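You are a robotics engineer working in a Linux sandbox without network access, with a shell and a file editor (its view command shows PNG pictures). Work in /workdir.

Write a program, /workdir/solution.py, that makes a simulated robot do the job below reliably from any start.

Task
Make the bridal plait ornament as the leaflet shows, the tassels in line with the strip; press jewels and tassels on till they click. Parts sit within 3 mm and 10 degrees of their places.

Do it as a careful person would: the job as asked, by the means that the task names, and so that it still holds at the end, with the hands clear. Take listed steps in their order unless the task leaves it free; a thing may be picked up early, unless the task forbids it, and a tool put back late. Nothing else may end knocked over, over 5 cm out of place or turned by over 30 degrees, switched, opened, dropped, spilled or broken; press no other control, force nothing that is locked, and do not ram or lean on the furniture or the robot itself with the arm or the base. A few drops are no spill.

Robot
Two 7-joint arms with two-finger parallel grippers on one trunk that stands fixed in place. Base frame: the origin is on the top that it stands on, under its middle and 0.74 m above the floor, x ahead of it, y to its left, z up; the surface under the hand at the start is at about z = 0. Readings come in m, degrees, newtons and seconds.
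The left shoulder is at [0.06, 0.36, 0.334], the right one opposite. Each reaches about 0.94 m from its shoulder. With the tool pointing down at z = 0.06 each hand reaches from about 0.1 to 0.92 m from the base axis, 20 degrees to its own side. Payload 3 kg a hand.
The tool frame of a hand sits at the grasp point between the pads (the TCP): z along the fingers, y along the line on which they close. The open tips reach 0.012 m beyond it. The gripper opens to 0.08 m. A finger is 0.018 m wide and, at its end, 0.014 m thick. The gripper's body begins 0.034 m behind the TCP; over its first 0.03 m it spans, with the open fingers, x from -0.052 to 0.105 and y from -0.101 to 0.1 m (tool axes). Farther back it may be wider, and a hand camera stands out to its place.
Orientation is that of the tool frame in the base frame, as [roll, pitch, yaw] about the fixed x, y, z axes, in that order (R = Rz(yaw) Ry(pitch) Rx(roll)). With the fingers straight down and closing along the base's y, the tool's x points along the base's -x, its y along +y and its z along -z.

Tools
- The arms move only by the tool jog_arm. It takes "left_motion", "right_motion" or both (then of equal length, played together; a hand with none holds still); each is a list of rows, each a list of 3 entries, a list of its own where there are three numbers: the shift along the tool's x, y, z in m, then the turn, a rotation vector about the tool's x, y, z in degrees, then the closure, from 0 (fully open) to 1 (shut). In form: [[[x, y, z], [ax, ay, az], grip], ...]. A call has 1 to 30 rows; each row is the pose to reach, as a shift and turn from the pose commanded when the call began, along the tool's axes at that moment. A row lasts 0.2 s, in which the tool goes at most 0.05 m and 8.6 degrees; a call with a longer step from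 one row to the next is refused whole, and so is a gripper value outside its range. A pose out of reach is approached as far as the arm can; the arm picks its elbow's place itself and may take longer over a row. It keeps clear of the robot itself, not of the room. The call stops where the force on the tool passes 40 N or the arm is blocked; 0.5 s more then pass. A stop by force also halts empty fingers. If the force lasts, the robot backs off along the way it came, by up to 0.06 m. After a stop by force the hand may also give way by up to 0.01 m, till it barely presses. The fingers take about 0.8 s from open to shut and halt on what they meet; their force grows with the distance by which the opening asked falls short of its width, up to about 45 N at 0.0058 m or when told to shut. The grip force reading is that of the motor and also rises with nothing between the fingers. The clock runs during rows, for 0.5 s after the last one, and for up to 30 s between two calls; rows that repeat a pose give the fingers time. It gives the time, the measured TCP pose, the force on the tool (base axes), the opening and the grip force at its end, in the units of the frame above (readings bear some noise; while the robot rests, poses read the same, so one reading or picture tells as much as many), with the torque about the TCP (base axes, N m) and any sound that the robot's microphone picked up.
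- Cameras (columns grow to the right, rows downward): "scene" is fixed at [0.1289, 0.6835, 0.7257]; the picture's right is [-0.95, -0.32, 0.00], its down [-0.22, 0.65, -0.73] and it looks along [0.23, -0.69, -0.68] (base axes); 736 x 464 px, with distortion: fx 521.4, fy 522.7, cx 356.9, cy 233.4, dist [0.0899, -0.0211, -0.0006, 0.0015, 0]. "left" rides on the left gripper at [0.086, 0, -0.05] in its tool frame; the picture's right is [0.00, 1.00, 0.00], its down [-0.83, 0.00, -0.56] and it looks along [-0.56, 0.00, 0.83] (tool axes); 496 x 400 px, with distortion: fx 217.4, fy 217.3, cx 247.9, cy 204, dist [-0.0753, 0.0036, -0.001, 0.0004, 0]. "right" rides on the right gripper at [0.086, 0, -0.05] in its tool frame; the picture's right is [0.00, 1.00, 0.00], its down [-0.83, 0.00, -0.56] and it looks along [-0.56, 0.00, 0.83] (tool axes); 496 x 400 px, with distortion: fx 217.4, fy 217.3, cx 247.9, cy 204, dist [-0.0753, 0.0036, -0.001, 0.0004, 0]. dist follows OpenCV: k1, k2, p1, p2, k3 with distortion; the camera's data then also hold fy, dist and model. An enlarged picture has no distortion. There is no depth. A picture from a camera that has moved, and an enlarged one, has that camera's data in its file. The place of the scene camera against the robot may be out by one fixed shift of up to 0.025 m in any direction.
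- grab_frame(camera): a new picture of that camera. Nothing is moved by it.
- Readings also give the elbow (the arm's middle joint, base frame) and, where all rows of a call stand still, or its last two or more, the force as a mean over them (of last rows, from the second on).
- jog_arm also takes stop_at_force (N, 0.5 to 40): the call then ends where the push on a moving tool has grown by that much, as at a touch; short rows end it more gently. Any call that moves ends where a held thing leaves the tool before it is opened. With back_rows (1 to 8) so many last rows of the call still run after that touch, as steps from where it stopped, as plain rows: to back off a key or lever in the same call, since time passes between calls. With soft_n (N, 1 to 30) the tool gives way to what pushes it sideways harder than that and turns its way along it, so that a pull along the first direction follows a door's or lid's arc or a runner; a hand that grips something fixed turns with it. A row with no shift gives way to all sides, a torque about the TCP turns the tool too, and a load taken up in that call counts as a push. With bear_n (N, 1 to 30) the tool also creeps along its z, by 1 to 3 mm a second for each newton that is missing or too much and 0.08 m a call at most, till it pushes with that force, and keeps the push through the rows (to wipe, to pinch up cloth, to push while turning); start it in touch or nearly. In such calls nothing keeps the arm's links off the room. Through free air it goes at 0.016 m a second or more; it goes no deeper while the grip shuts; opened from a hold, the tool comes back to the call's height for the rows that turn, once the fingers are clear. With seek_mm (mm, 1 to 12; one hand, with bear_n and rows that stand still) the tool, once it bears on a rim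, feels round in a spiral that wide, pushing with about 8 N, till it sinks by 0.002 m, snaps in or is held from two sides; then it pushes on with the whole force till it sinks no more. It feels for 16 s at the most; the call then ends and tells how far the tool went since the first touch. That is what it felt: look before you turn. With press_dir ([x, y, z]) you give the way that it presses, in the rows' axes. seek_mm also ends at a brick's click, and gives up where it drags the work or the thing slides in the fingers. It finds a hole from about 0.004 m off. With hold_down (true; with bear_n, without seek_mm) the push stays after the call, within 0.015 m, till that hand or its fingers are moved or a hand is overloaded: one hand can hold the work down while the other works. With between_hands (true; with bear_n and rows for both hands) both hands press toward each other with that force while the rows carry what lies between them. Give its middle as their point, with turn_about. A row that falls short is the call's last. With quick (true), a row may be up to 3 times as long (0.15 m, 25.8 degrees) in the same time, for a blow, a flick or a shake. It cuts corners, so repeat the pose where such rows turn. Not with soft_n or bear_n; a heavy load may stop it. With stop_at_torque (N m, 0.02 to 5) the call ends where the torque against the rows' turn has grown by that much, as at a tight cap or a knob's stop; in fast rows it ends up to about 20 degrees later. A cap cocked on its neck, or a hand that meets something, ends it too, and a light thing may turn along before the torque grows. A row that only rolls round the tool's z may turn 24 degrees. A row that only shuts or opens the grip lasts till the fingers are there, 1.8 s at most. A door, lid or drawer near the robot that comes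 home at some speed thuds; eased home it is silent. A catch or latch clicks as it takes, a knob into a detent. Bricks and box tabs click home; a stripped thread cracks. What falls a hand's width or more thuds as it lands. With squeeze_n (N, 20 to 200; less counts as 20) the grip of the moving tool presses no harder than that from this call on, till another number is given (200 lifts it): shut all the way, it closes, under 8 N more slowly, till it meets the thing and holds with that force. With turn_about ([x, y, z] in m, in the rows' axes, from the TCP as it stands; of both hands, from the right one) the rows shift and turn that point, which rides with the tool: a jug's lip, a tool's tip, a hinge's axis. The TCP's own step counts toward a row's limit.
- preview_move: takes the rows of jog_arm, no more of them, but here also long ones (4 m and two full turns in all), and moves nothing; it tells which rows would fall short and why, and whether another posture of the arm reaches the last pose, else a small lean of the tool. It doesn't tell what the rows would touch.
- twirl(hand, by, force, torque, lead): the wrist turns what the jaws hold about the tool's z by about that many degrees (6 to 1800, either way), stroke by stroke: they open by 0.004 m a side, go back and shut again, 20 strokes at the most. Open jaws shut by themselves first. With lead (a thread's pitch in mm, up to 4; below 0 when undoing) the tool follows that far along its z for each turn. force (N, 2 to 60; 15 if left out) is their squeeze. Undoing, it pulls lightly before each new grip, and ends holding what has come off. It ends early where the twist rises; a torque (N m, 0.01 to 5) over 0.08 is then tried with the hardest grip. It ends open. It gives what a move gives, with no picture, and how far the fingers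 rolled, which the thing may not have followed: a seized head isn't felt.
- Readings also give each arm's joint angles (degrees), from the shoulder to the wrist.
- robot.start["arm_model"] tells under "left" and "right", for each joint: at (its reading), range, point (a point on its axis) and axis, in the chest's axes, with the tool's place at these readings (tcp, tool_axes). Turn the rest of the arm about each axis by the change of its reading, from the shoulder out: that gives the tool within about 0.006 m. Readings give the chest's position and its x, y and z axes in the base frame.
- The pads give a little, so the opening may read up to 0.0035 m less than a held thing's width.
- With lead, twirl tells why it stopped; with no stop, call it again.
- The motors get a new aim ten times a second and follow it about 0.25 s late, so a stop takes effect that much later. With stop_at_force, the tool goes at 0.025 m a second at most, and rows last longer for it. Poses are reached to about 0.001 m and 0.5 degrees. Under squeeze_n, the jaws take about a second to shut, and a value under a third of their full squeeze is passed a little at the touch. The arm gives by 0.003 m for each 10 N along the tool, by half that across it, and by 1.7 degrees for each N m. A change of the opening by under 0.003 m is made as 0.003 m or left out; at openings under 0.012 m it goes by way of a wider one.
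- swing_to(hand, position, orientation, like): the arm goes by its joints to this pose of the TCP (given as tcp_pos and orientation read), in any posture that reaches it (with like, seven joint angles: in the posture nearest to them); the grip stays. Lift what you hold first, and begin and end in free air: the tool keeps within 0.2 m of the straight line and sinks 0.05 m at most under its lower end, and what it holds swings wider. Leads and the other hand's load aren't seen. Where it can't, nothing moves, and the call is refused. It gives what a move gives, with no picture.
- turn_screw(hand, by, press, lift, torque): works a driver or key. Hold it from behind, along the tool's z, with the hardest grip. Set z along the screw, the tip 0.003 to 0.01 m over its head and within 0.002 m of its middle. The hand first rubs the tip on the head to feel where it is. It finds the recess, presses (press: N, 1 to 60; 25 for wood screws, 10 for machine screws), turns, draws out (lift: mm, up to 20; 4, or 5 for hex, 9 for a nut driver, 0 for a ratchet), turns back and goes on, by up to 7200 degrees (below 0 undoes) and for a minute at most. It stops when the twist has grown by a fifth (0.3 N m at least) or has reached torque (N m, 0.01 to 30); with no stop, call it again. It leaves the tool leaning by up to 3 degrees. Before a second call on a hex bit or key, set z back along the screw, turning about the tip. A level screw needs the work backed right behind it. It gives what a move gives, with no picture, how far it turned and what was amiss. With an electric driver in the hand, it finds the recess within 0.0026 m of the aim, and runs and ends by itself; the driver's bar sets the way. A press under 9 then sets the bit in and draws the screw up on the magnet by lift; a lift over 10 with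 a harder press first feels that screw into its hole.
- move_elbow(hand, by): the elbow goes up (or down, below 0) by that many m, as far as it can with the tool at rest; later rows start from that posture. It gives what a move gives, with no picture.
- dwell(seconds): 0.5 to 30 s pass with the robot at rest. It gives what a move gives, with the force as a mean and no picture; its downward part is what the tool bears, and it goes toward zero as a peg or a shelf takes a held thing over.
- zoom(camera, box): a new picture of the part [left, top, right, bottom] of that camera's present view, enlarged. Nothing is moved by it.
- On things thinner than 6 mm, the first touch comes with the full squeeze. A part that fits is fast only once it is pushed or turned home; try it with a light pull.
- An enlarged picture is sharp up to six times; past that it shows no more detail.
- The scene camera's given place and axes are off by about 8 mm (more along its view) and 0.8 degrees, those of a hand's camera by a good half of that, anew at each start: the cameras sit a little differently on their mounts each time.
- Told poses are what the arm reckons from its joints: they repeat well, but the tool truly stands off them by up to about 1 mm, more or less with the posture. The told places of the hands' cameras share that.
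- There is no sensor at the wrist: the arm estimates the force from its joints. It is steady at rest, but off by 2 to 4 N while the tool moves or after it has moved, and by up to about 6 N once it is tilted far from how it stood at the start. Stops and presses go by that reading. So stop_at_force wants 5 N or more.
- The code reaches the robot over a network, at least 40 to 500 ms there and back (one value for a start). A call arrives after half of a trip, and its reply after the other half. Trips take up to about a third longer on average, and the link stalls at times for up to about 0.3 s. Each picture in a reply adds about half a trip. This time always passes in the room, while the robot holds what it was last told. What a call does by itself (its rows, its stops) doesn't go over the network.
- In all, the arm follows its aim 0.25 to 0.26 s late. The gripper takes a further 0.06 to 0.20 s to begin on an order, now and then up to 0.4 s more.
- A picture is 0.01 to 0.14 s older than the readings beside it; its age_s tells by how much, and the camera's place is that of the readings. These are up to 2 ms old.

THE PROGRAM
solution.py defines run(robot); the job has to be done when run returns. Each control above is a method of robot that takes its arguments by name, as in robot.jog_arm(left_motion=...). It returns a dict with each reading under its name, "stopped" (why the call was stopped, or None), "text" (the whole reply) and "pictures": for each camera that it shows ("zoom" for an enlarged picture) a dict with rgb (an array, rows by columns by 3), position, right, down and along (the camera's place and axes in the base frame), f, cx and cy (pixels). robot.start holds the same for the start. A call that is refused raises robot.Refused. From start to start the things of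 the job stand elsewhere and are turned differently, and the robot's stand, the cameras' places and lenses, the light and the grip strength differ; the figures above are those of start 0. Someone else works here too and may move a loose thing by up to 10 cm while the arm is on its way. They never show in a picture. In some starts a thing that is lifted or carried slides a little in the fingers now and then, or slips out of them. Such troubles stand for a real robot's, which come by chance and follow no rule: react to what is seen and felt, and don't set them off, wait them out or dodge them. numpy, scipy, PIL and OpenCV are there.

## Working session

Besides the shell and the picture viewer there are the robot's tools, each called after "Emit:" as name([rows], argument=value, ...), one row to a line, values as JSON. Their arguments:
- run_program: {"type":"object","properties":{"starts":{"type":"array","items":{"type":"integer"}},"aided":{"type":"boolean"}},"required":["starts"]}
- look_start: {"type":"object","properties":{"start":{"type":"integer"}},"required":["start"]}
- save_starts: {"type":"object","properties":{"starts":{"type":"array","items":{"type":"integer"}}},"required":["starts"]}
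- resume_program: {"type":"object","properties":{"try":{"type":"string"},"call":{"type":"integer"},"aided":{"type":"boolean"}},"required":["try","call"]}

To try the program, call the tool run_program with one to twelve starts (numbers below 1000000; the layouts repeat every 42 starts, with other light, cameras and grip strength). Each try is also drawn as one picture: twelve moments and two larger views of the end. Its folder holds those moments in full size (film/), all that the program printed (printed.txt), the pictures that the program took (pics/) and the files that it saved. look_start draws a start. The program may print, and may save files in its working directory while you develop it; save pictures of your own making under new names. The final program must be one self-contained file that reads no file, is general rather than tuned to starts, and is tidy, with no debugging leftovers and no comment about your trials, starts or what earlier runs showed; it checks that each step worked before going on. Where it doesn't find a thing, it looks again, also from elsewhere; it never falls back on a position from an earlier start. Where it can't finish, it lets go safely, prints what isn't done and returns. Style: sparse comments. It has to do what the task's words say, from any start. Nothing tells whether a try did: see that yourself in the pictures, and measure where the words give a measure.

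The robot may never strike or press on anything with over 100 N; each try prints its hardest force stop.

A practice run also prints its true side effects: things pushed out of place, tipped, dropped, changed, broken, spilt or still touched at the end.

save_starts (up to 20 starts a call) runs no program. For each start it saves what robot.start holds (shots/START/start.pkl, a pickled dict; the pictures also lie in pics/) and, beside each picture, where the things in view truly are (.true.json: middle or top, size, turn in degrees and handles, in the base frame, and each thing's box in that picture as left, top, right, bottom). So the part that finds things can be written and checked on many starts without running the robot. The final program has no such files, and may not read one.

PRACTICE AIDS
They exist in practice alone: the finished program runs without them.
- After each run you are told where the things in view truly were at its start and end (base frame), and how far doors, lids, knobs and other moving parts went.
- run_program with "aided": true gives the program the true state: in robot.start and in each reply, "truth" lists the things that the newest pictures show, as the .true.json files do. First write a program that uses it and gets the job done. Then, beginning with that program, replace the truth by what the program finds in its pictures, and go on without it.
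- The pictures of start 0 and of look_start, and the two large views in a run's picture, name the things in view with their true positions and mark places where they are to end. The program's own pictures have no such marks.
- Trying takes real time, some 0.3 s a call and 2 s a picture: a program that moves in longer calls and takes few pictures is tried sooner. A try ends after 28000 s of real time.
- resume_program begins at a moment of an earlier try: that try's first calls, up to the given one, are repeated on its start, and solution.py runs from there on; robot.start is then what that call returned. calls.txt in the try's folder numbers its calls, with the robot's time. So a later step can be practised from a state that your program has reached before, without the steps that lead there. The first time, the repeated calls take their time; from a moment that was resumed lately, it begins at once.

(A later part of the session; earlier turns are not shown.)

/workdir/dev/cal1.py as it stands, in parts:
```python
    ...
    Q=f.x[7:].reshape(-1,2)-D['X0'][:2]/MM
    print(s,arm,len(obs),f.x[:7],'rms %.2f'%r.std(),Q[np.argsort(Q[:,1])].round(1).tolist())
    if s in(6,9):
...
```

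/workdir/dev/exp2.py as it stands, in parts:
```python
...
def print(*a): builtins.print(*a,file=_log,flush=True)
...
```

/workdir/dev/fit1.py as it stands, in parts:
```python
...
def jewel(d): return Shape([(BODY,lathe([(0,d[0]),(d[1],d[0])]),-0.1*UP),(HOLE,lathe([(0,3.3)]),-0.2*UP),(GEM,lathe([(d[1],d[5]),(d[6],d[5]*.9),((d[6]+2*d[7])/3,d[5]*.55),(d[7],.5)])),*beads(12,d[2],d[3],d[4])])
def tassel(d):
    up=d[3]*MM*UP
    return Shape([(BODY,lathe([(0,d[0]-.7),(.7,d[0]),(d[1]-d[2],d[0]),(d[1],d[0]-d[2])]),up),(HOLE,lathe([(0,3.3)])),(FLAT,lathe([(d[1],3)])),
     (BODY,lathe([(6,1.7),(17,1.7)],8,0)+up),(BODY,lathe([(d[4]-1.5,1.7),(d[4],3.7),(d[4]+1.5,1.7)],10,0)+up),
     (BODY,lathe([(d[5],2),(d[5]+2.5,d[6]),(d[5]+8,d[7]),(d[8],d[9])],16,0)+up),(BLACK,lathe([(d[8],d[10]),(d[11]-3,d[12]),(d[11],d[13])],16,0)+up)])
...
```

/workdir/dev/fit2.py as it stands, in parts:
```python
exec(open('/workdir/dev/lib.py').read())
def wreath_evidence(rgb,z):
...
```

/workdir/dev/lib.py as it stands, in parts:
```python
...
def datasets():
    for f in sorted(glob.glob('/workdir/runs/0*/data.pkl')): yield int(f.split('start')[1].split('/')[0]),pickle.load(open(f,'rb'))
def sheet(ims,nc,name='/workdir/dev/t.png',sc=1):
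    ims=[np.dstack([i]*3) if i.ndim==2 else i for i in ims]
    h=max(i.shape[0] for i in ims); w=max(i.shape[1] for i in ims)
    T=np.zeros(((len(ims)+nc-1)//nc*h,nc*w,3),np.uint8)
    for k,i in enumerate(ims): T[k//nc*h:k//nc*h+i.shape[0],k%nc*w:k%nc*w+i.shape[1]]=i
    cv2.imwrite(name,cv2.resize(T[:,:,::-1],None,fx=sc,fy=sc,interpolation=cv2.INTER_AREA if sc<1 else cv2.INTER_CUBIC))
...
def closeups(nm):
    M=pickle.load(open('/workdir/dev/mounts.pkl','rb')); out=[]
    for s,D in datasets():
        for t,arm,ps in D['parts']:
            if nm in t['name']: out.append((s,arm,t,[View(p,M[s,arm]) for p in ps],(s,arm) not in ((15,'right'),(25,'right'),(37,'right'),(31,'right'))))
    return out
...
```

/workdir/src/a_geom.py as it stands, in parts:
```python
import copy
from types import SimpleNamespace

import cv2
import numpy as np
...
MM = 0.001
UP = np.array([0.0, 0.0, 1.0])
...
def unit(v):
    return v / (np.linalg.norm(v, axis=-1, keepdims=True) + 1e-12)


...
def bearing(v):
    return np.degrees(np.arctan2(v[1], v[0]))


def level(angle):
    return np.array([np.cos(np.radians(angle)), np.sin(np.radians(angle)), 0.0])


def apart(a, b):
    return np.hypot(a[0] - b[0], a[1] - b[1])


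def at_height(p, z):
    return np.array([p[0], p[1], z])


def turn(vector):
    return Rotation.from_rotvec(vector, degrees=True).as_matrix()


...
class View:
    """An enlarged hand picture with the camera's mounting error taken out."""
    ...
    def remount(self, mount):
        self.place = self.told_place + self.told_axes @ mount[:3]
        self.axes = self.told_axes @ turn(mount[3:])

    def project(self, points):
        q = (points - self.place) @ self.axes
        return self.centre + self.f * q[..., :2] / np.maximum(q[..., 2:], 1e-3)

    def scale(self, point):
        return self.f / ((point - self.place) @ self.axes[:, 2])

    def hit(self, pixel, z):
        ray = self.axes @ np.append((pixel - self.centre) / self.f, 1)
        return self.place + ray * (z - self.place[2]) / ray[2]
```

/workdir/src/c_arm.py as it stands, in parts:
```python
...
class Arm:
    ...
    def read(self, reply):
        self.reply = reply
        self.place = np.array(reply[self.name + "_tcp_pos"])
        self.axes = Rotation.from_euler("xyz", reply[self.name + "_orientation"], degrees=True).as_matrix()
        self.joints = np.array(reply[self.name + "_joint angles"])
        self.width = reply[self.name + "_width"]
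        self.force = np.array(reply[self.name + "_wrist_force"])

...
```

View /workdir/dev/t.png

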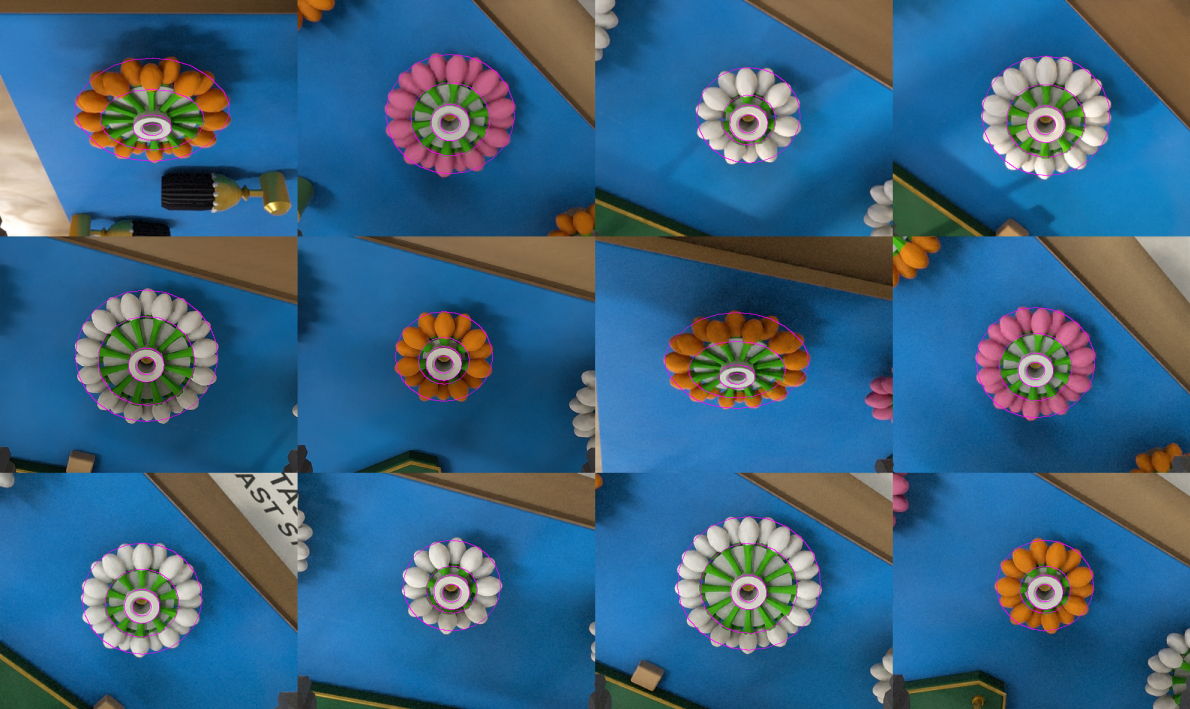

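```bash
cd /workdir
cat > src/b_vision.py <<'E'

# ---------------------------------------------------------------- colours

BODY, WHITE, BLACK, HOLE, FLAT, TINT = range(1, 7)


def ramp(value, low, high):
    return np.float32(np.clip((value - low) / (high - low), 0, 1))


def morph(image, operation, size):
    return cv2.morphologyEx(image, operation, np.ones((int(size) | 1,) * 2, np.uint8))


def colours(rgb, zoom):
    """Maps, from 0 to 1, of the colours that tell the parts from the wood and the board; `zoom` is in px/mm."""
    r, g, b = np.moveaxis(np.log(cv2.GaussianBlur(np.float32(rgb), (0, 0), 0.8) + 4), 2, 0)
    warm, yellow, light = r - g, g - b, np.maximum.reduce([r, g, b])
    shade = np.percentile(light, 55) - light
    woody = (warm > 0.12) & (warm < 0.55) & (yellow > 0.22) & (yellow < 0.7) & (shade < 0.8)
    tone = [np.median(warm[woody]), np.median(yellow[woody])] if woody.mean() > 0.08 else [0.32, 0.45]
    pale = ramp(np.hypot(warm - 0.15 * tone[0], yellow - 0.1 * tone[1]) / np.hypot(*tone), 0.65, 0.45)
    slope = sum(np.hypot(*np.gradient(cv2.GaussianBlur(layer, (0, 0), 0.2 * zoom))) for layer in (g, warm))
    seen = SimpleNamespace(
        pale=pale,
        white=pale * ramp(shade, 0.9, 0.6),
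        black=ramp(shade, 0.7, 1.0) * ramp(np.hypot(warm, yellow), 0.6, 0.4),
        blue=ramp(-yellow, 0.1, 0.25) * ramp(-warm, 0.2, 0.4),
        red=ramp(warm - np.maximum(yellow, 0), 0.45, 0.7),
        orange=ramp(warm, 0.5, 0.7) * ramp(yellow, 0.7, 1.0),
        green=ramp(-warm, 0.35, 0.6) * ramp(yellow, 0.1, 0.3),
        stem=ramp(-warm, 0.15, 0.4) * ramp(r - b, -0.1, 0.2),
        bud=ramp(warm, -0.45, -0.2),
        gold=ramp(yellow - tone[1], 0.18, 0.36),
        brass=ramp(2 * warm + yellow, -0.8, 0.4) * ramp(yellow, 0.3, 0.6),
        pit=ramp(morph(r, cv2.MORPH_BLACKHAT, 8 * zoom), 0.15, 0.5),
        rough=ramp(cv2.GaussianBlur(slope * zoom, (0, 0), 0.5 * zoom), 0.08, 0.3))
    olive = (1 - seen.blue) * (1 - pale) * ramp(tone[0] * np.clip(yellow / tone[1], 0, 1) - warm, 0.15, 0.3)
    seen.pink, seen.metal = seen.red, np.maximum(seen.gold, olive)
    seen.pearl = morph(seen.white, cv2.MORPH_TOPHAT, 7 * zoom)
    seen.body = morph(np.maximum.reduce([seen.black, seen.pearl, seen.red, seen.metal]), cv2.MORPH_CLOSE, zoom)
    return seen


def trinket_evidence(seen):
    body, gem = seen.body, np.maximum(seen.red, seen.green)
    return {BODY: 2 * body - 1 - 0.8 * np.maximum.reduce([seen.pearl, seen.black, gem]),
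            WHITE: body + 2 * seen.pearl - 1.5, BLACK: 0.7 * body + 1.3 * seen.black - 1, TINT: body + 2 * gem - 1.5,
            HOLE: 2 * (body + seen.rough - 1), FLAT: 2 * (body - seen.rough)}


def wreath_evidence(seen):
    hole = seen.pit * seen.bud
    return {BODY: 2 * seen.bud + seen.stem - 1, TINT: seen.stem + 0.5 * seen.bud,
            WHITE: 2 * seen.white - hole - 0.5, HOLE: 2 * hole + 0.5 * seen.bud - 0.5}


def stud_evidence(seen):
    return {BODY: 1.5 * seen.brass - 1, TINT: -0.5 * seen.brass}


def appraise(view, evidence, point, *zooms):
    """Copies of the view, at these px/mm, that carry a map of evidence for each label."""
    full = view.scale(point) * MM
    view.seen = colours(view.rgb, full)
    maps = evidence(view.seen)
    for zoom in zooms:
        small, factor = copy.copy(view), min(1, zoom / full)
        layers = [cv2.resize(maps.get(label, 0 * maps[BODY]), None, fx=factor, fy=factor,
                             interpolation=cv2.INTER_AREA) for label in range(TINT + 1)]
        small.evidence = np.dstack(layers)
        small.index = np.arange(layers[0].size, dtype=np.int32).reshape(layers[0].shape) * len(layers)
        small.f, small.centre = view.f * factor, (view.centre + 0.5) * factor - 0.5
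        small.pixel_area = unit(point - view.place) @ view.axes[:, 2] / (full * factor) ** 2
        yield small


# ---------------------------------------------------------------- fitting shapes to pictures

ANY = np.eye(6)


def climb(gain, size, step, finest):
    """Pattern search from zero for the top of `gain`."""
    x, best = np.zeros(size), gain(np.zeros(size))
    for _ in range(60):
        origin = x
        for direction in np.eye(size) * step:
            for trial in (x + direction, x - direction):
                if (value := gain(trial)) > best:
                    x, best = trial, value
                    break
        stride = x - origin
        while stride.any() and (value := gain(x + stride)) > best:
            x, best = x + stride, value
        if not stride.any():
            step /= 2
            if step < finest:
                break
    return x, best


class Shape:
    """Labelled convex pieces, drawn from far to near. A piece may name the point that it is ranked by."""

    def __init__(self, *pieces):
        self.labels, self.pieces = [piece[0] for piece in pieces], [piece[1] for piece in pieces]
        self.points = np.vstack(self.pieces)
        self.ends = np.cumsum([0] + [len(piece) for piece in self.pieces])
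        self.ranks = np.array([piece[2] if len(piece) > 2 else piece[1].mean(0) for piece in pieces])
        self.middle = (self.points.min(0) + self.points.max(0)) / 2
        self.radius = np.linalg.norm(self.points - self.middle, axis=1).max()

    def draw(self, view, place, axes):
        """Label picture of the shape and the pixel of its top left corner."""
        pixels = np.clip(view.project(self.points @ axes.T + place), -600, 1200)
        corner = np.floor(pixels.min(0)).astype(int)
        fixed = np.rint((pixels - corner) * 16).astype(np.int32)
        canvas = np.zeros(fixed.max(0)[::-1] // 16 + 2, np.uint8)
        for i in np.argsort(self.ranks @ ((view.place - place) @ axes), kind="stable"):
            cv2.fillConvexPoly(canvas, cv2.convexHull(fixed[self.ends[i]:self.ends[i + 1]]), self.labels[i], shift=4)
        return canvas, corner

    def overlay(self, view, place, axes):
        canvas, (u, v) = self.draw(view, place, axes)
        return cv2.warpAffine(canvas, np.float32([[1, 0, u], [0, 1, v]]), view.rgb.shape[1::-1],
                              flags=cv2.INTER_NEAREST)

    def score(self, views, place, axes):
        """Area (mm2, mean of the views) where the pictures agree with the shape, less that where they don't."""
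        total = 0.0
        for view in views:
            canvas, (u, v) = self.draw(view, place, axes)
            canvas = canvas[max(-v, 0):, max(-u, 0):]
            index = view.index[max(v, 0):, max(u, 0):][:canvas.shape[0], :canvas.shape[1]]
            total += view.pixel_area * view.evidence.take(index + canvas[:index.shape[0], :index.shape[1]]).sum()
        return total / len(views)

    def likeness(self, view, place, axes):
        return self.score([view], place, axes) / (np.count_nonzero(self.draw(view, place, axes)[0]) * view.pixel_area)

    def find(self, view, place, axes, reach):
        """Best score and pose among the level shifts of up to `reach`."""
        canvas, corner = self.draw(view, place, axes)
        pad = int(reach * view.scale(place)) + 1
        shift = np.float32(np.column_stack([np.eye(2), pad - corner]))
        size = (canvas.shape[1] + 2 * pad, canvas.shape[0] + 2 * pad)
        scores = sum(cv2.matchTemplate(cv2.warpAffine(view.evidence[..., label], shift, size),
                                       np.float32(canvas == label), cv2.TM_CCORR) for label in set(self.labels))
        _, best, _, pixel = cv2.minMaxLoc(scores)
        return best * view.pixel_area, view.hit(view.project(place) + pixel - pad, place[2]), axes

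    def fit(self, views, place, axes, freedom=ANY, step=0.5, finest=0.03):
        """Best score and pose nearby. The rows of `freedom` are the shifts and turns that are allowed."""
        def pose(x):
            turned = turn(5 * x[3:]) @ axes
            return place + x[:3] * MM + (axes - turned) @ self.middle, turned

        def image(p, a):
            return np.ravel([view.project(self.points @ a.T + p) / (view.scale(place) * MM) for view in views])

        motion = np.array([image(*pose(x)) for x in freedom]) - image(place, axes)
        sizes, modes = np.linalg.eigh(2 * motion @ motion.T / motion.shape[1])
        basis = (modes / np.sqrt(sizes + 0.04)).T[::-1] @ freedom
        x, score = climb(lambda x: self.score(views, *pose(x @ basis)), len(basis), step, finest)
        return score, *pose(x @ basis)


def best_of(fits, count=1):
    return sorted(fits, key=lambda fit: -fit[0])[:count]


# ---------------------------------------------------------------- the kit

def lathe(profile, sides=20, axis=2):
    """Points of a convex turned piece; the profile lists (position on the axis, radius) in mm."""
    points = [at_height(r * level(a), z) for z, r in profile for a in np.arange(sides) * 360 / sides]
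    return np.roll(points, axis + 1, axis=1) * MM


def ball(radius):
    return lathe([(radius * np.sin(a), radius * np.cos(a)) for a in np.radians([-75, -38, 0, 38, 75])], 10)


class Handle(NamedTuple):
    """A way to take a part: the jaws close across the part's axes that `across` lists. Lengths in mm."""
    centre: tuple
    across: tuple
    width: float
    depth: float = 7
    ridge: tuple = (0, 0, 0)
    fits: bool = False


class Kind(NamedTuple):
    """A sort of part. Its origin is the mouth of its hole, z is up once fitted, x runs along a tassel."""
    name: str
    shape: Shape
    evidence: object
    rests: list
    handles: list


def wreath(diameter):
    r = diameter / 2
    shape = Shape((BODY, lathe([(0.5, r - 3.2), (5.5, r - 0.2), (10.3, r - 4.2)], 24), -UP),
                  (TINT, lathe([(8.3, r - 9.6)]), -UP / 2),
                  (WHITE, lathe([(9.7, 6.7), (11.6, 6.7)])), (HOLE, lathe([(11.6, 3.5)]), UP))
    rests = [np.eye(3)] + [turn(25 * level(a)) for a in range(0, 360, 60)]
    return Kind("wreath", shape, wreath_evidence, rests, [Handle((0, 0, 3), (2,), diameter - 1, 6, (0, 0, 2), True)])


JEWEL = Kind(
    "jewel",
    Shape((BODY, lathe([(0, 10), (11.4, 10)]), -UP / 2), (HOLE, lathe([(0, 3.3)]), -UP),
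          (TINT, lathe([(11.4, 5), (14, 4.5), (14.4, 2)])),
          *[(WHITE, ball(1.9) + centre) for centre in lathe([(12.1, 7.9)], 12)]),
    trinket_evidence,
    [np.eye(3), turn([180, 0, 0])] + [turn(lean * level(a)) for lean in (45, 90, 135) for a in range(0, 360, 30)],
    [Handle((0, 0, 5.7), (2,), 20, ridge=(0, 0, 5.5), fits=True), Handle((0, 0, 7.2), (0, 1), 14.5)])

TASSEL = Kind(
    "tassel",
    Shape((BODY, lathe([(0, 6.2), (0.7, 6.9), (18, 6.9), (21.2, 3.7)])),
          (HOLE, lathe([(0, 3.3)])), (FLAT, lathe([(21.2, 3)])),
          *[(label, lathe(profile, 16, 0) + 10 * MM * UP) for label, profile in [
              (BODY, [(6, 1.7), (18, 1.7)]), (BODY, [(14.6, 1.7), (16.1, 3.7), (17.6, 1.7)]),
              (BODY, [(17.9, 2), (20.4, 5), (25.9, 8.6), (35.1, 10)]), (BLACK, [(35.1, 9.6), (59, 9.7), (62, 6.8)])]]),
    trinket_evidence,
    [turn(yaw * UP) @ turn([roll, 0, 0]) for yaw in range(0, 360, 15) for roll in (0, 60, 120)],
    [Handle((0, 0, 9), (0, 2), 13.5, ridge=(0, 0, 8), fits=True), Handle((42, 0, 10), (0,), 20),
     Handle((27.5, 0, 10), (1, 2), 68.5)])

SMALL, MEDIUM, LARGE = wreath(39), wreath(48), wreath(57)

# The leaflet's pattern, from the tassel end: the stud's place along the strip (mm), wreath, its colour, jewel.
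PATTERN = [(116.2, SMALL, "orange", "green"), (70.1, SMALL, "white", "red"),
           (19.4, MEDIUM, "pink", "green"), (-35.6, MEDIUM, "white", "red"),
           (-95.3, LARGE, "orange", "green"), (-159.3, LARGE, "white", "red")]
TASSEL_STUDS = [(187.5, 0), (158, 25.5), (158, -25.5)]
BOARD_Z, STRIP_Z, COLLAR_Z, PEG_Z, SHOULDER_Z, PIN_LENGTH = 0.012, 0.019, 0.0208, 0.022, 0.0302, 0.0084

PIN_PIECE = (BODY, lathe([(0, 2.2), (5, 2.2), (8.4, 1.2)]))
PIN = Shape((BODY, lathe([(-0.5, 3), (0, 3)])), PIN_PIECE)
STUD = Shape((TINT, lathe([(-10.3, 11), (4, 9)]), -UP), (BODY, lathe([(-10.3, 3), (0, 3)])), PIN_PIECE)

E
python - <<'E'
s=open('/workdir/src/a_geom.py').read().replace("from types import SimpleNamespace\n","from types import SimpleNamespace\nfrom typing import NamedTuple\n"); open('/workdir/src/a_geom.py','w').write(s)
E
cat > dev/cal2.py <<'E'
exec(open('/workdir/dev/lib.py').read())
M={}; TS=[]
for s,D in datasets():
  for arm in ('left','right'):
    if not D['cal'][arm]: continue
    obs=[]; t0=time.time(); sc=[]
    for k,(pic,_,_) in enumerate(D['cal'][arm]):
        v=View(pic,np.zeros(6))
        for along,*_ in PATTERN:
            p=at_height(D['X0']+[0,along*MM,0],SHOULDER_Z); q=v.project(p)
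            if min(q[0],496-q[0],q[1],394-q[1])<60: continue
            lo,hi=appraise(v,stud_evidence,p,2,8)
            f=STUD.find(lo,p,np.eye(3),0.02); f=STUD.fit([hi],*f[1:],ANY[:2]); sc.append(round(f[0]))
            q=v.project(f[1])
            if f[0]>5 and min(q[0],496-q[0],q[1],394-q[1])>50: obs.append((v,q,along,k//3))
    def solve(obs):
      def res(x):
        r=[x[:3]/25,x[3:6]/2.5]
        for v,q,along,_ in obs:
            v.remount(np.r_[x[:3]*MM,x[3:6]]); p=at_height(D['X0'][:2]+x[6:8]*MM,SHOULDER_Z)+along*MM*level(90+x[8])
            r.append((v.project(p)-q)/v.scale(p)/MM)
        return np.concatenate(r)
      return least_squares(res,np.zeros(9),loss='soft_l1',f_scale=0.3)
    f=solve(obs); print(s,arm,len(obs),f.x,'rms %.2f'%f.fun[6:].std(),np.percentile(sc,[0,10,50,100]),round(time.time()-t0,1))
    M[s,arm]=np.r_[f.x[:3]*MM,f.x[3:6]]; M[s,arm,'strip']=(at_height(D['X0'][:2]+f.x[6:8]*MM,0),90+f.x[8])
    O,A=M[s,arm,'strip'][0],turn(UP*(90+f.x[8]))
    for t in TASSEL_STUDS:
        p=O+A@np.r_[t,COLLAR_Z/MM]*MM; vs=[View(c[0],M[s,arm]) for c in D['cal'][arm]]
        vs=[next(appraise(v,stud_evidence,p,8)) for v in vs if (lambda q:min(q[0],496-q[0],q[1],394-q[1]))(v.project(p))>40]
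        if len(vs)>1: g=PIN.fit(vs,p,np.eye(3),ANY[:3]); TS.append(np.r_[(g[1]-O)@A/MM,g[0],len(vs)])
print(np.array(TS))
pickle.dump(M,open('/workdir/dev/mounts.pkl','wb'))
E
python dev/cal2.py
```

```text
6 left 22 [-0.31 -0.53  3.36 -0.7   0.02  0.08 -0.3  -0.08 -0.08] rms 0.14 [ 0.  11.4 21.  35. ] 1.3
6 right 18 [ 0.37 -0.87 -5.04  0.25 -0.13 -0.48 -0.99  0.29 -0.05] rms 0.21 [-5.  12.6 21.  31. ] 1.1
9 left 22 [ 2.78 -4.1  -5.98 -0.03  0.48  0.22 -0.4   0.21  0.03] rms 0.16 [ 0.  12.2 22.  35. ] 1.5
9 right 25 [-1.06  1.15 -4.42  0.14 -0.23  0.03 -0.35  0.01 -0.14] rms 0.12 [ 0.  11.5 19.5 35. ] 1.1
10 left 22 [ 1.92 -0.4  12.43 -0.2  -0.18  0.47  0.1  -0.17 -0.16] rms 0.21 [-5.  15.4 25.  34. ] 1.0
10 right 24 [-3.07  0.62 -0.33  0.04 -0.16  0.08  0.28  0.33 -0.06] rms 0.12 [-6. 12. 21. 37.] 1.1
15 left 28 [-0.57  0.15  4.15 -0.17 -0.03 -0.03  0.29  0.1  -0.12] rms 0.18 [15.  15.9 25.  34. ] 1.3
15 right 6 [-0.13 -3.95 11.76  0.21 -0.58  0.08  1.43  0.95  0.89] rms 0.32 [22. 24. 28. 29.] 0.3
18 left 22 [  0.96  -0.14 -12.69  -0.17   0.24  -0.88  -0.38   0.61   0.21] rms 0.12 [ 0.   9.2 15.  27. ] 1.0
18 right 24 [ 0.98 -4.14 -3.99 -0.34 -0.28  0.39  0.42 -0.2  -0.08] rms 0.11 [ 0. 11. 22. 36.] 1.1
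25 left 28 [ 0.39 -0.24  7.76 -0.28  0.03  0.   -0.26  0.12 -0.1 ] rms 0.23 [15.  15.9 26.5 37. ] 1.2
25 right 6 [-3.93  0.19 -2.43  0.48 -0.11 -0.36 -0.32  0.9  -0.07] rms 0.12 [19.  22.5 27.  33. ] 0.3
3 left 22 [ 6.15 -5.8   3.44 -0.49  0.53 -0.74 -0.79 -0.4   0.19] rms 0.18 [ 0.  14.2 23.  37. ] 0.9
3 right 24 [ 5.53 -2.78 11.46 -0.73  0.09 -0.35  0.69  0.43  0.25] rms 0.23 [10.  14.4 24.  31. ] 1.0
31 left 23 [  0.36  -0.35 -13.67  -0.29   0.08   0.24   0.17  -0.11   0.06] rms 0.16 [ 0.   5.3 11.  26. ] 0.9
31 right 10 [-0.78 -3.97 -5.86 -0.4  -0.2   0.33  1.11 -0.14  0.32] rms 0.13 [ 3.   9.8 20.5 31. ] 0.6
34 left 25 [ 3.77 -1.43 -4.33  0.12 -0.56 -0.01 -0.05 -0.34 -0.03] rms 0.14 [ 0.  10.  20.5 34. ] 1.5
37 left 25 [-0.28 -0.53 -3.63 -0.6   0.1   0.41  0.04 -0.16  0.03] rms 0.15 [ 0.  12.5 21.5 37. ] 1.9
37 right 11 [-0.77 -2.1   6.98  0.29 -0.31  0.31 -0.87 -0.85 -0.11] rms 0.21 [15. 25. 30. 35.] 0.5
[[188.18   0.31  19.73  13.15   7.  ]
 [158.07  26.17  20.03  16.18   6.  ]
 [158.25 -25.88  20.05  15.87   9.  ]
 [158.11  25.95  19.92  13.46   6.  ]
 [157.97 -26.09  20.08  17.71   4.  ]
 [157.99  25.98  19.98  15.77   5.  ]
 [158.17 -26.01  19.91  17.29   4.  ]
 [158.06  25.93  20.39  20.     2.  ]
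 [187.96  -0.77  20.08  13.17   7.  ]
 [158.28  25.51  19.98  14.85   5.  ]
 [157.86 -26.43  19.76  15.61   3.  ]
 [157.97  25.91  20.11  11.92   7.  ]
 [158.18 -26.09  19.89  16.85   4.  ]
 [187.62   0.07  20.06  13.29   7.  ]
 [157.89  25.83  20.2   15.74   6.  ]
 [157.78 -25.71  19.48  15.33   6.  ]
 [158.08  25.97  21.    17.43   4.  ]
 [157.99 -25.89  21.2   17.45   2.  ]
 [188.57   0.21  19.99  12.75  11.  ]
 [158.45  26.26  19.93  14.08   7.  ]
 [158.46 -25.99  20.04  14.02   7.  ]
 [188.41   0.09  19.77  13.48  13.  ]
 [158.26  26.02  19.98  13.54   6.  ]
 [158.32 -26.01  20.1   13.73   7.  ]]
```

```bash
cd /workdir && sed -i 's/TASSEL_STUDS = .*/TASSEL_STUDS = [(188, 0), (158, 26), (158, -26)]/; s/0.019, 0.0208,/0.019, 0.02,/; s/BODY: 1.5 \* seen.brass - 1,/BODY: 2 * seen.brass - 0.9,/' src/b_vision.py && cat > src/bb_overview.py <<'E'

# ---------------------------------------------------------------- the table seen from above

GRID_CORNER, GRID = np.array([-0.1, -0.8]), (800, 1500)


def cells(points):
    """Row and column on the table's millimetre grid."""
    index = np.clip(np.rint((points[..., :2] - GRID_CORNER) / MM).astype(np.int32), 0, np.int32(GRID) - 1)
    return index[..., 0], index[..., 1]


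def spot(cell, z=0.0):
    return at_height(GRID_CORNER + np.array(cell) * MM, z)


def fill(grid, points, value):
    return cv2.fillConvexPoly(grid, cv2.convexHull(np.column_stack(cells(points)[::-1])), float(value))


def ring_mean(image, inner, outer):
    r = np.hypot(*np.mgrid[-int(outer):int(outer) + 1, -int(outer):int(outer) + 1])
    kernel = np.float32((r >= inner) & (r <= outer))
    return cv2.filter2D(image, -1, kernel / kernel.sum())


def peaks(score, floor, spacing):
    while (top := cv2.minMaxLoc(score))[1] > floor:
        yield top[1], top[3][::-1]
        cv2.circle(score, top[3], spacing, 0, -1)


def blobs(mask, least):
    """Connected areas of at least so many cells, the largest first."""
    _, labels, stats, _ = cv2.connectedComponentsWithStats(np.uint8(mask))
    return [labels == i + 1 for i in np.argsort(-stats[1:, 4]) if stats[i + 1, 4] >= least]


class Part:
    def __init__(self, kind, colour, middle, axes, score):
        self.kind, self.colour, self.score = kind, colour, score
        self.place, self.axes = middle - axes @ kind.shape.middle, axes
        self.trouble = {"left": 0, "right": 0}

    @property
    def middle(self):
        return self.place + self.axes @ self.kind.shape.middle

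    @property
    def pieces(self):
        return [piece @ self.axes.T + self.place for piece in self.kind.shape.pieces]


class Overview:
    """Pictures from one place, laid out on the table's grid as colour maps."""

    def __init__(self, views):
        self.eye = views[0].place
        names = "pale white black blue red pink orange green stem gold metal pearl body".split()
        maps = {name: np.zeros(GRID, np.float32) for name in names}
        for view in views:
            corners = np.float32([[0, 0], [1, 0], [1, 1], [0, 1]]) * np.float32(view.rgb.shape[1::-1])
            ground = np.array([view.hit(corner, BOARD_Z) for corner in corners])
            warp = cv2.getPerspectiveTransform(corners, np.float32((ground[:, :2] - GRID_CORNER)[:, ::-1] / MM))
            seen = vars(colours(view.rgb, view.scale(ground.mean(0)) * MM))
            for name in names:
                cv2.warpPerspective(np.float32(seen[name]), warp, GRID[::-1], maps[name],
                                    borderMode=cv2.BORDER_TRANSPARENT)
        self.seen = SimpleNamespace(**maps)

    def at(self, cell, z):
        """The point at height z that shows in this cell."""
        return self.eye + (spot(cell, BOARD_Z) - self.eye) * (self.eye[2] - z) / (self.eye[2] - BOARD_Z)

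    def shown(self, points):
        return self.eye + (points - self.eye) * (self.eye[2] - BOARD_Z) / (self.eye[2] - points[..., 2:])

    def strips(self):
        """Middle and heading of the long green area on the board; its broad end is the tail."""
        for blob in blobs(morph(self.seen.green, cv2.MORPH_CLOSE, 5) > 0.5, 8000):
            points = np.argwhere(blob)
            mean = points.mean(0)
            axis = np.linalg.eigh(np.cov(points.T))[1][:, 1]
            low, high = np.percentile((points - mean) @ axis, [0.1, 99.9])
            if abs(high - low - STRIP_LENGTH) < 30:
                yield at_height(self.at(mean + axis * (low + high) / 2, STRIP_Z), 0), bearing(axis * (low + high))

    def wreaths(self):
        seen = self.seen
        hub = ring_mean(seen.white, 3, 6)
        for _, kind, colour, _ in PATTERN:
            r, buds = kind.shape.radius, getattr(seen, colour)
            score = np.minimum.reduce([ring_mean(buds, r - 10, r - 3) - ring_mean(buds, r + 2, r + 6), 2 * hub,
                                       0.3 + 2 * ring_mean(seen.stem, 7, r - 10)])
            for top, cell in peaks(score, 0.45, 40):
                yield Part(kind, colour, self.at(cell, PEG_Z + 6 * MM), np.eye(3), top)

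    def tassels(self):
        brush = ring_mean(self.seen.black, 0, 10) - ring_mean(self.seen.black, 21, 25)
        metal = ring_mean(self.seen.metal * (1 - self.seen.green), 0, 5)
        for top, cell in peaks(brush, 0.5, 18):
            def gilding(yaw):
                return metal[cells(spot(cell) - np.outer([0.02, 0.026, 0.045, 0.051], level(yaw)))].mean()
            yaw = max(range(0, 360, 4), key=gilding)
            if gilding(yaw) > 0.55:
                yield Part(TASSEL, None, self.at(cell, 0.016) - 0.021 * level(yaw), turn(yaw * UP), top)

    def jewels(self, others):
        seen, free = self.seen, np.ones(GRID, np.float32)
        for part in others:
            for piece in part.pieces:
                fill(free, self.shown(piece), 0)
        body = seen.body * morph(free, cv2.MORPH_ERODE, 5)
        gems = {colour: ring_mean(getattr(seen, colour), 0, 5) for colour in ("red", "green")}
        crown = np.minimum(np.maximum(*gems.values()), 1.5 * ring_mean(seen.pearl, 6, 10))
        gilded = ring_mean(seen.gold * free, 0, 9)
        lump = ring_mean(body, 0, 10) - ring_mean(body * (1 - seen.green) * (1 - seen.red), 14, 18)
        for top, cell in peaks(np.maximum(np.minimum(lump, 1.2 * gilded + 2 * crown), crown), 0.55, 17):
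            window = np.s_[cell[0] - 4:cell[0] + 5, cell[1] - 4:cell[1] + 5]
            colour = max(gems, key=lambda c: gems[c][window].sum()) if crown[window].max(initial=0) > 0.45 else None
            yield Part(JEWEL, colour, self.at(cell, 0.014), np.eye(3), top)

    def parts(self, fitted):
        found = distinct([*self.wreaths(), *self.tassels()], fitted)
        return found + distinct(self.jewels(found + fitted), fitted)


def distinct(parts, known=()):
    """The parts, less the known ones and weaker sightings of the same thing."""
    kept = list(known)
    for part in sorted(parts, key=lambda part: -part.score):
        if all(other.kind.name != part.kind.name or apart(other.middle, part.middle) > 0.016 for other in kept):
            kept.append(part)
    return kept[len(known):]

E
sed -i 's/^TASSEL_STUDS = .*/&\nSTRIP_LENGTH = 385/' src/b_vision.py
python dev/cal2.py | head -19 | cut -c1-120 | awk 'NR%4==0'
cat > dev/ov1.py <<'E'
exec(open('/workdir/dev/lib.py').read())
M=pickle.load(open('/workdir/dev/mounts.pkl','rb')); ims=[]
for s,D in datasets():
    t0=time.time(); found=[]; im=0
    for arm in ('left','right'):
        O=Overview([View(p,np.zeros(6)) for a,p in D['survey'] if a==arm]); print(s,arm,[((p-D['X0'])[:2]*1000,round(h,1)) for p,h in O.strips()],end=' ')
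        O=Overview([View(p,M.get((s,arm),np.zeros(6))) for a,p in D['survey'] if a==arm]); found+=O.parts([]); S=O.seen
        im=im+0.5*(S.pale[...,None]*[200,200,200]+S.blue[...,None]*[0,0,150]+S.red[...,None]*[255,0,0]+S.green[...,None]*[0,160,0]+S.gold[...,None]*[255,200,0]+S.black[...,None]*[0,-200,50])
    ims.append(np.uint8(np.clip(im,0,255))[::-1,::-1][90:730]); print(round(time.time()-t0,1))
    T=[t for t in D['truth'] if t['name'].split()[-1] in('jewel','tassel','wreath')]; out=[]
    for p in distinct(found):
        t=min([t for t in T if p.kind.name in t['name']],key=lambda t:apart(t['centre'],p.middle)); d=apart(t['centre'],p.middle)*1000
        if d<15: t['ok']=1; out.append(f"{p.kind.name[0]}{str(p.colour)[0]}{'' if p.kind.name!='wreath' else round(p.kind.shape.radius*2000-t['size'][0]*1000)}:{p.score:.2f}/{d:.0f}")
        else: print('   FALSE',p.kind.name,p.colour,p.middle,round(p.score,2))
    print('  ',*sorted(out)); [print('   MISSED',t) for t in T if 'ok' not in t]
sheet(ims,3,sc=0.42)
E
python dev/ov1.py
```

```text
9 right 25 [-1.1   1.21 -4.41  0.16 -0.21  0.01 -0.3   0.01 -0.1 ] rms 0.11 [-3. 32. 52. 84.] 1.1
15 right 6 [-0.11 -3.98 11.73  0.2  -0.59  0.06 -3.16  0.98 -1.39] rms 0.32 [57. 63. 71. 75.] 0.2
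25 right 6 [-3.83  0.29 -2.43  0.52 -0.13 -0.4  -1.    0.88 -0.42] rms 0.12 [49. 57. 65. 77.] 0.2
31 right 11 [-0.65 -4.14 -5.96 -0.45 -0.24  0.34  1.07 -0.18  0.32] rms 0.11 [26. 38. 56. 76.] 0.5
6 left [(array([-5.09, -1.27]), np.float64(89.8))] Traceback (most recent call last):
  File "/workdir/dev/ov1.py", line 7, in <module>
    O=Overview([View(p,M.get((s,arm),np.zeros(6))) for a,p in D['survey'] if a==arm]); found+=O.parts([]); S=O.seen
                                                                                              ~~~~~~~^^^^
  File "/workdir/src/bb_overview.py", line 124, in parts
    found = distinct([*self.wreaths(), *self.tassels()], fitted)
                     ^^^^^^^^^^^^^^^^^^^^^^^^^^^^^^^^^^
  File "/workdir/src/bb_overview.py", line 93, in wreaths
    score = np.minimum.reduce([ring_mean(buds, r - 10, r - 3) - ring_mean(buds, r + 2, r + 6), 2 * hub,
                               ~~~~~~~~~^^^^^^^^^^^^^^^^^^^^^
  File "/workdir/src/bb_overview.py", line 22, in ring_mean
    r = np.hypot(*np.mgrid[-int(outer):int(outer) + 1, -int(outer):int(outer) + 1])
                  ~~~~~~~~^^^^^^^^^^^^^^^^^^^^^^^^^^^^^^^^^^^^^^^^^^^^^^^^^^^^^^^^
    nn = _nx.indices(size, typ)
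    res = empty((N,) + dimensions, dtype=dtype)
ValueError: negative dimensions are not allowed
```

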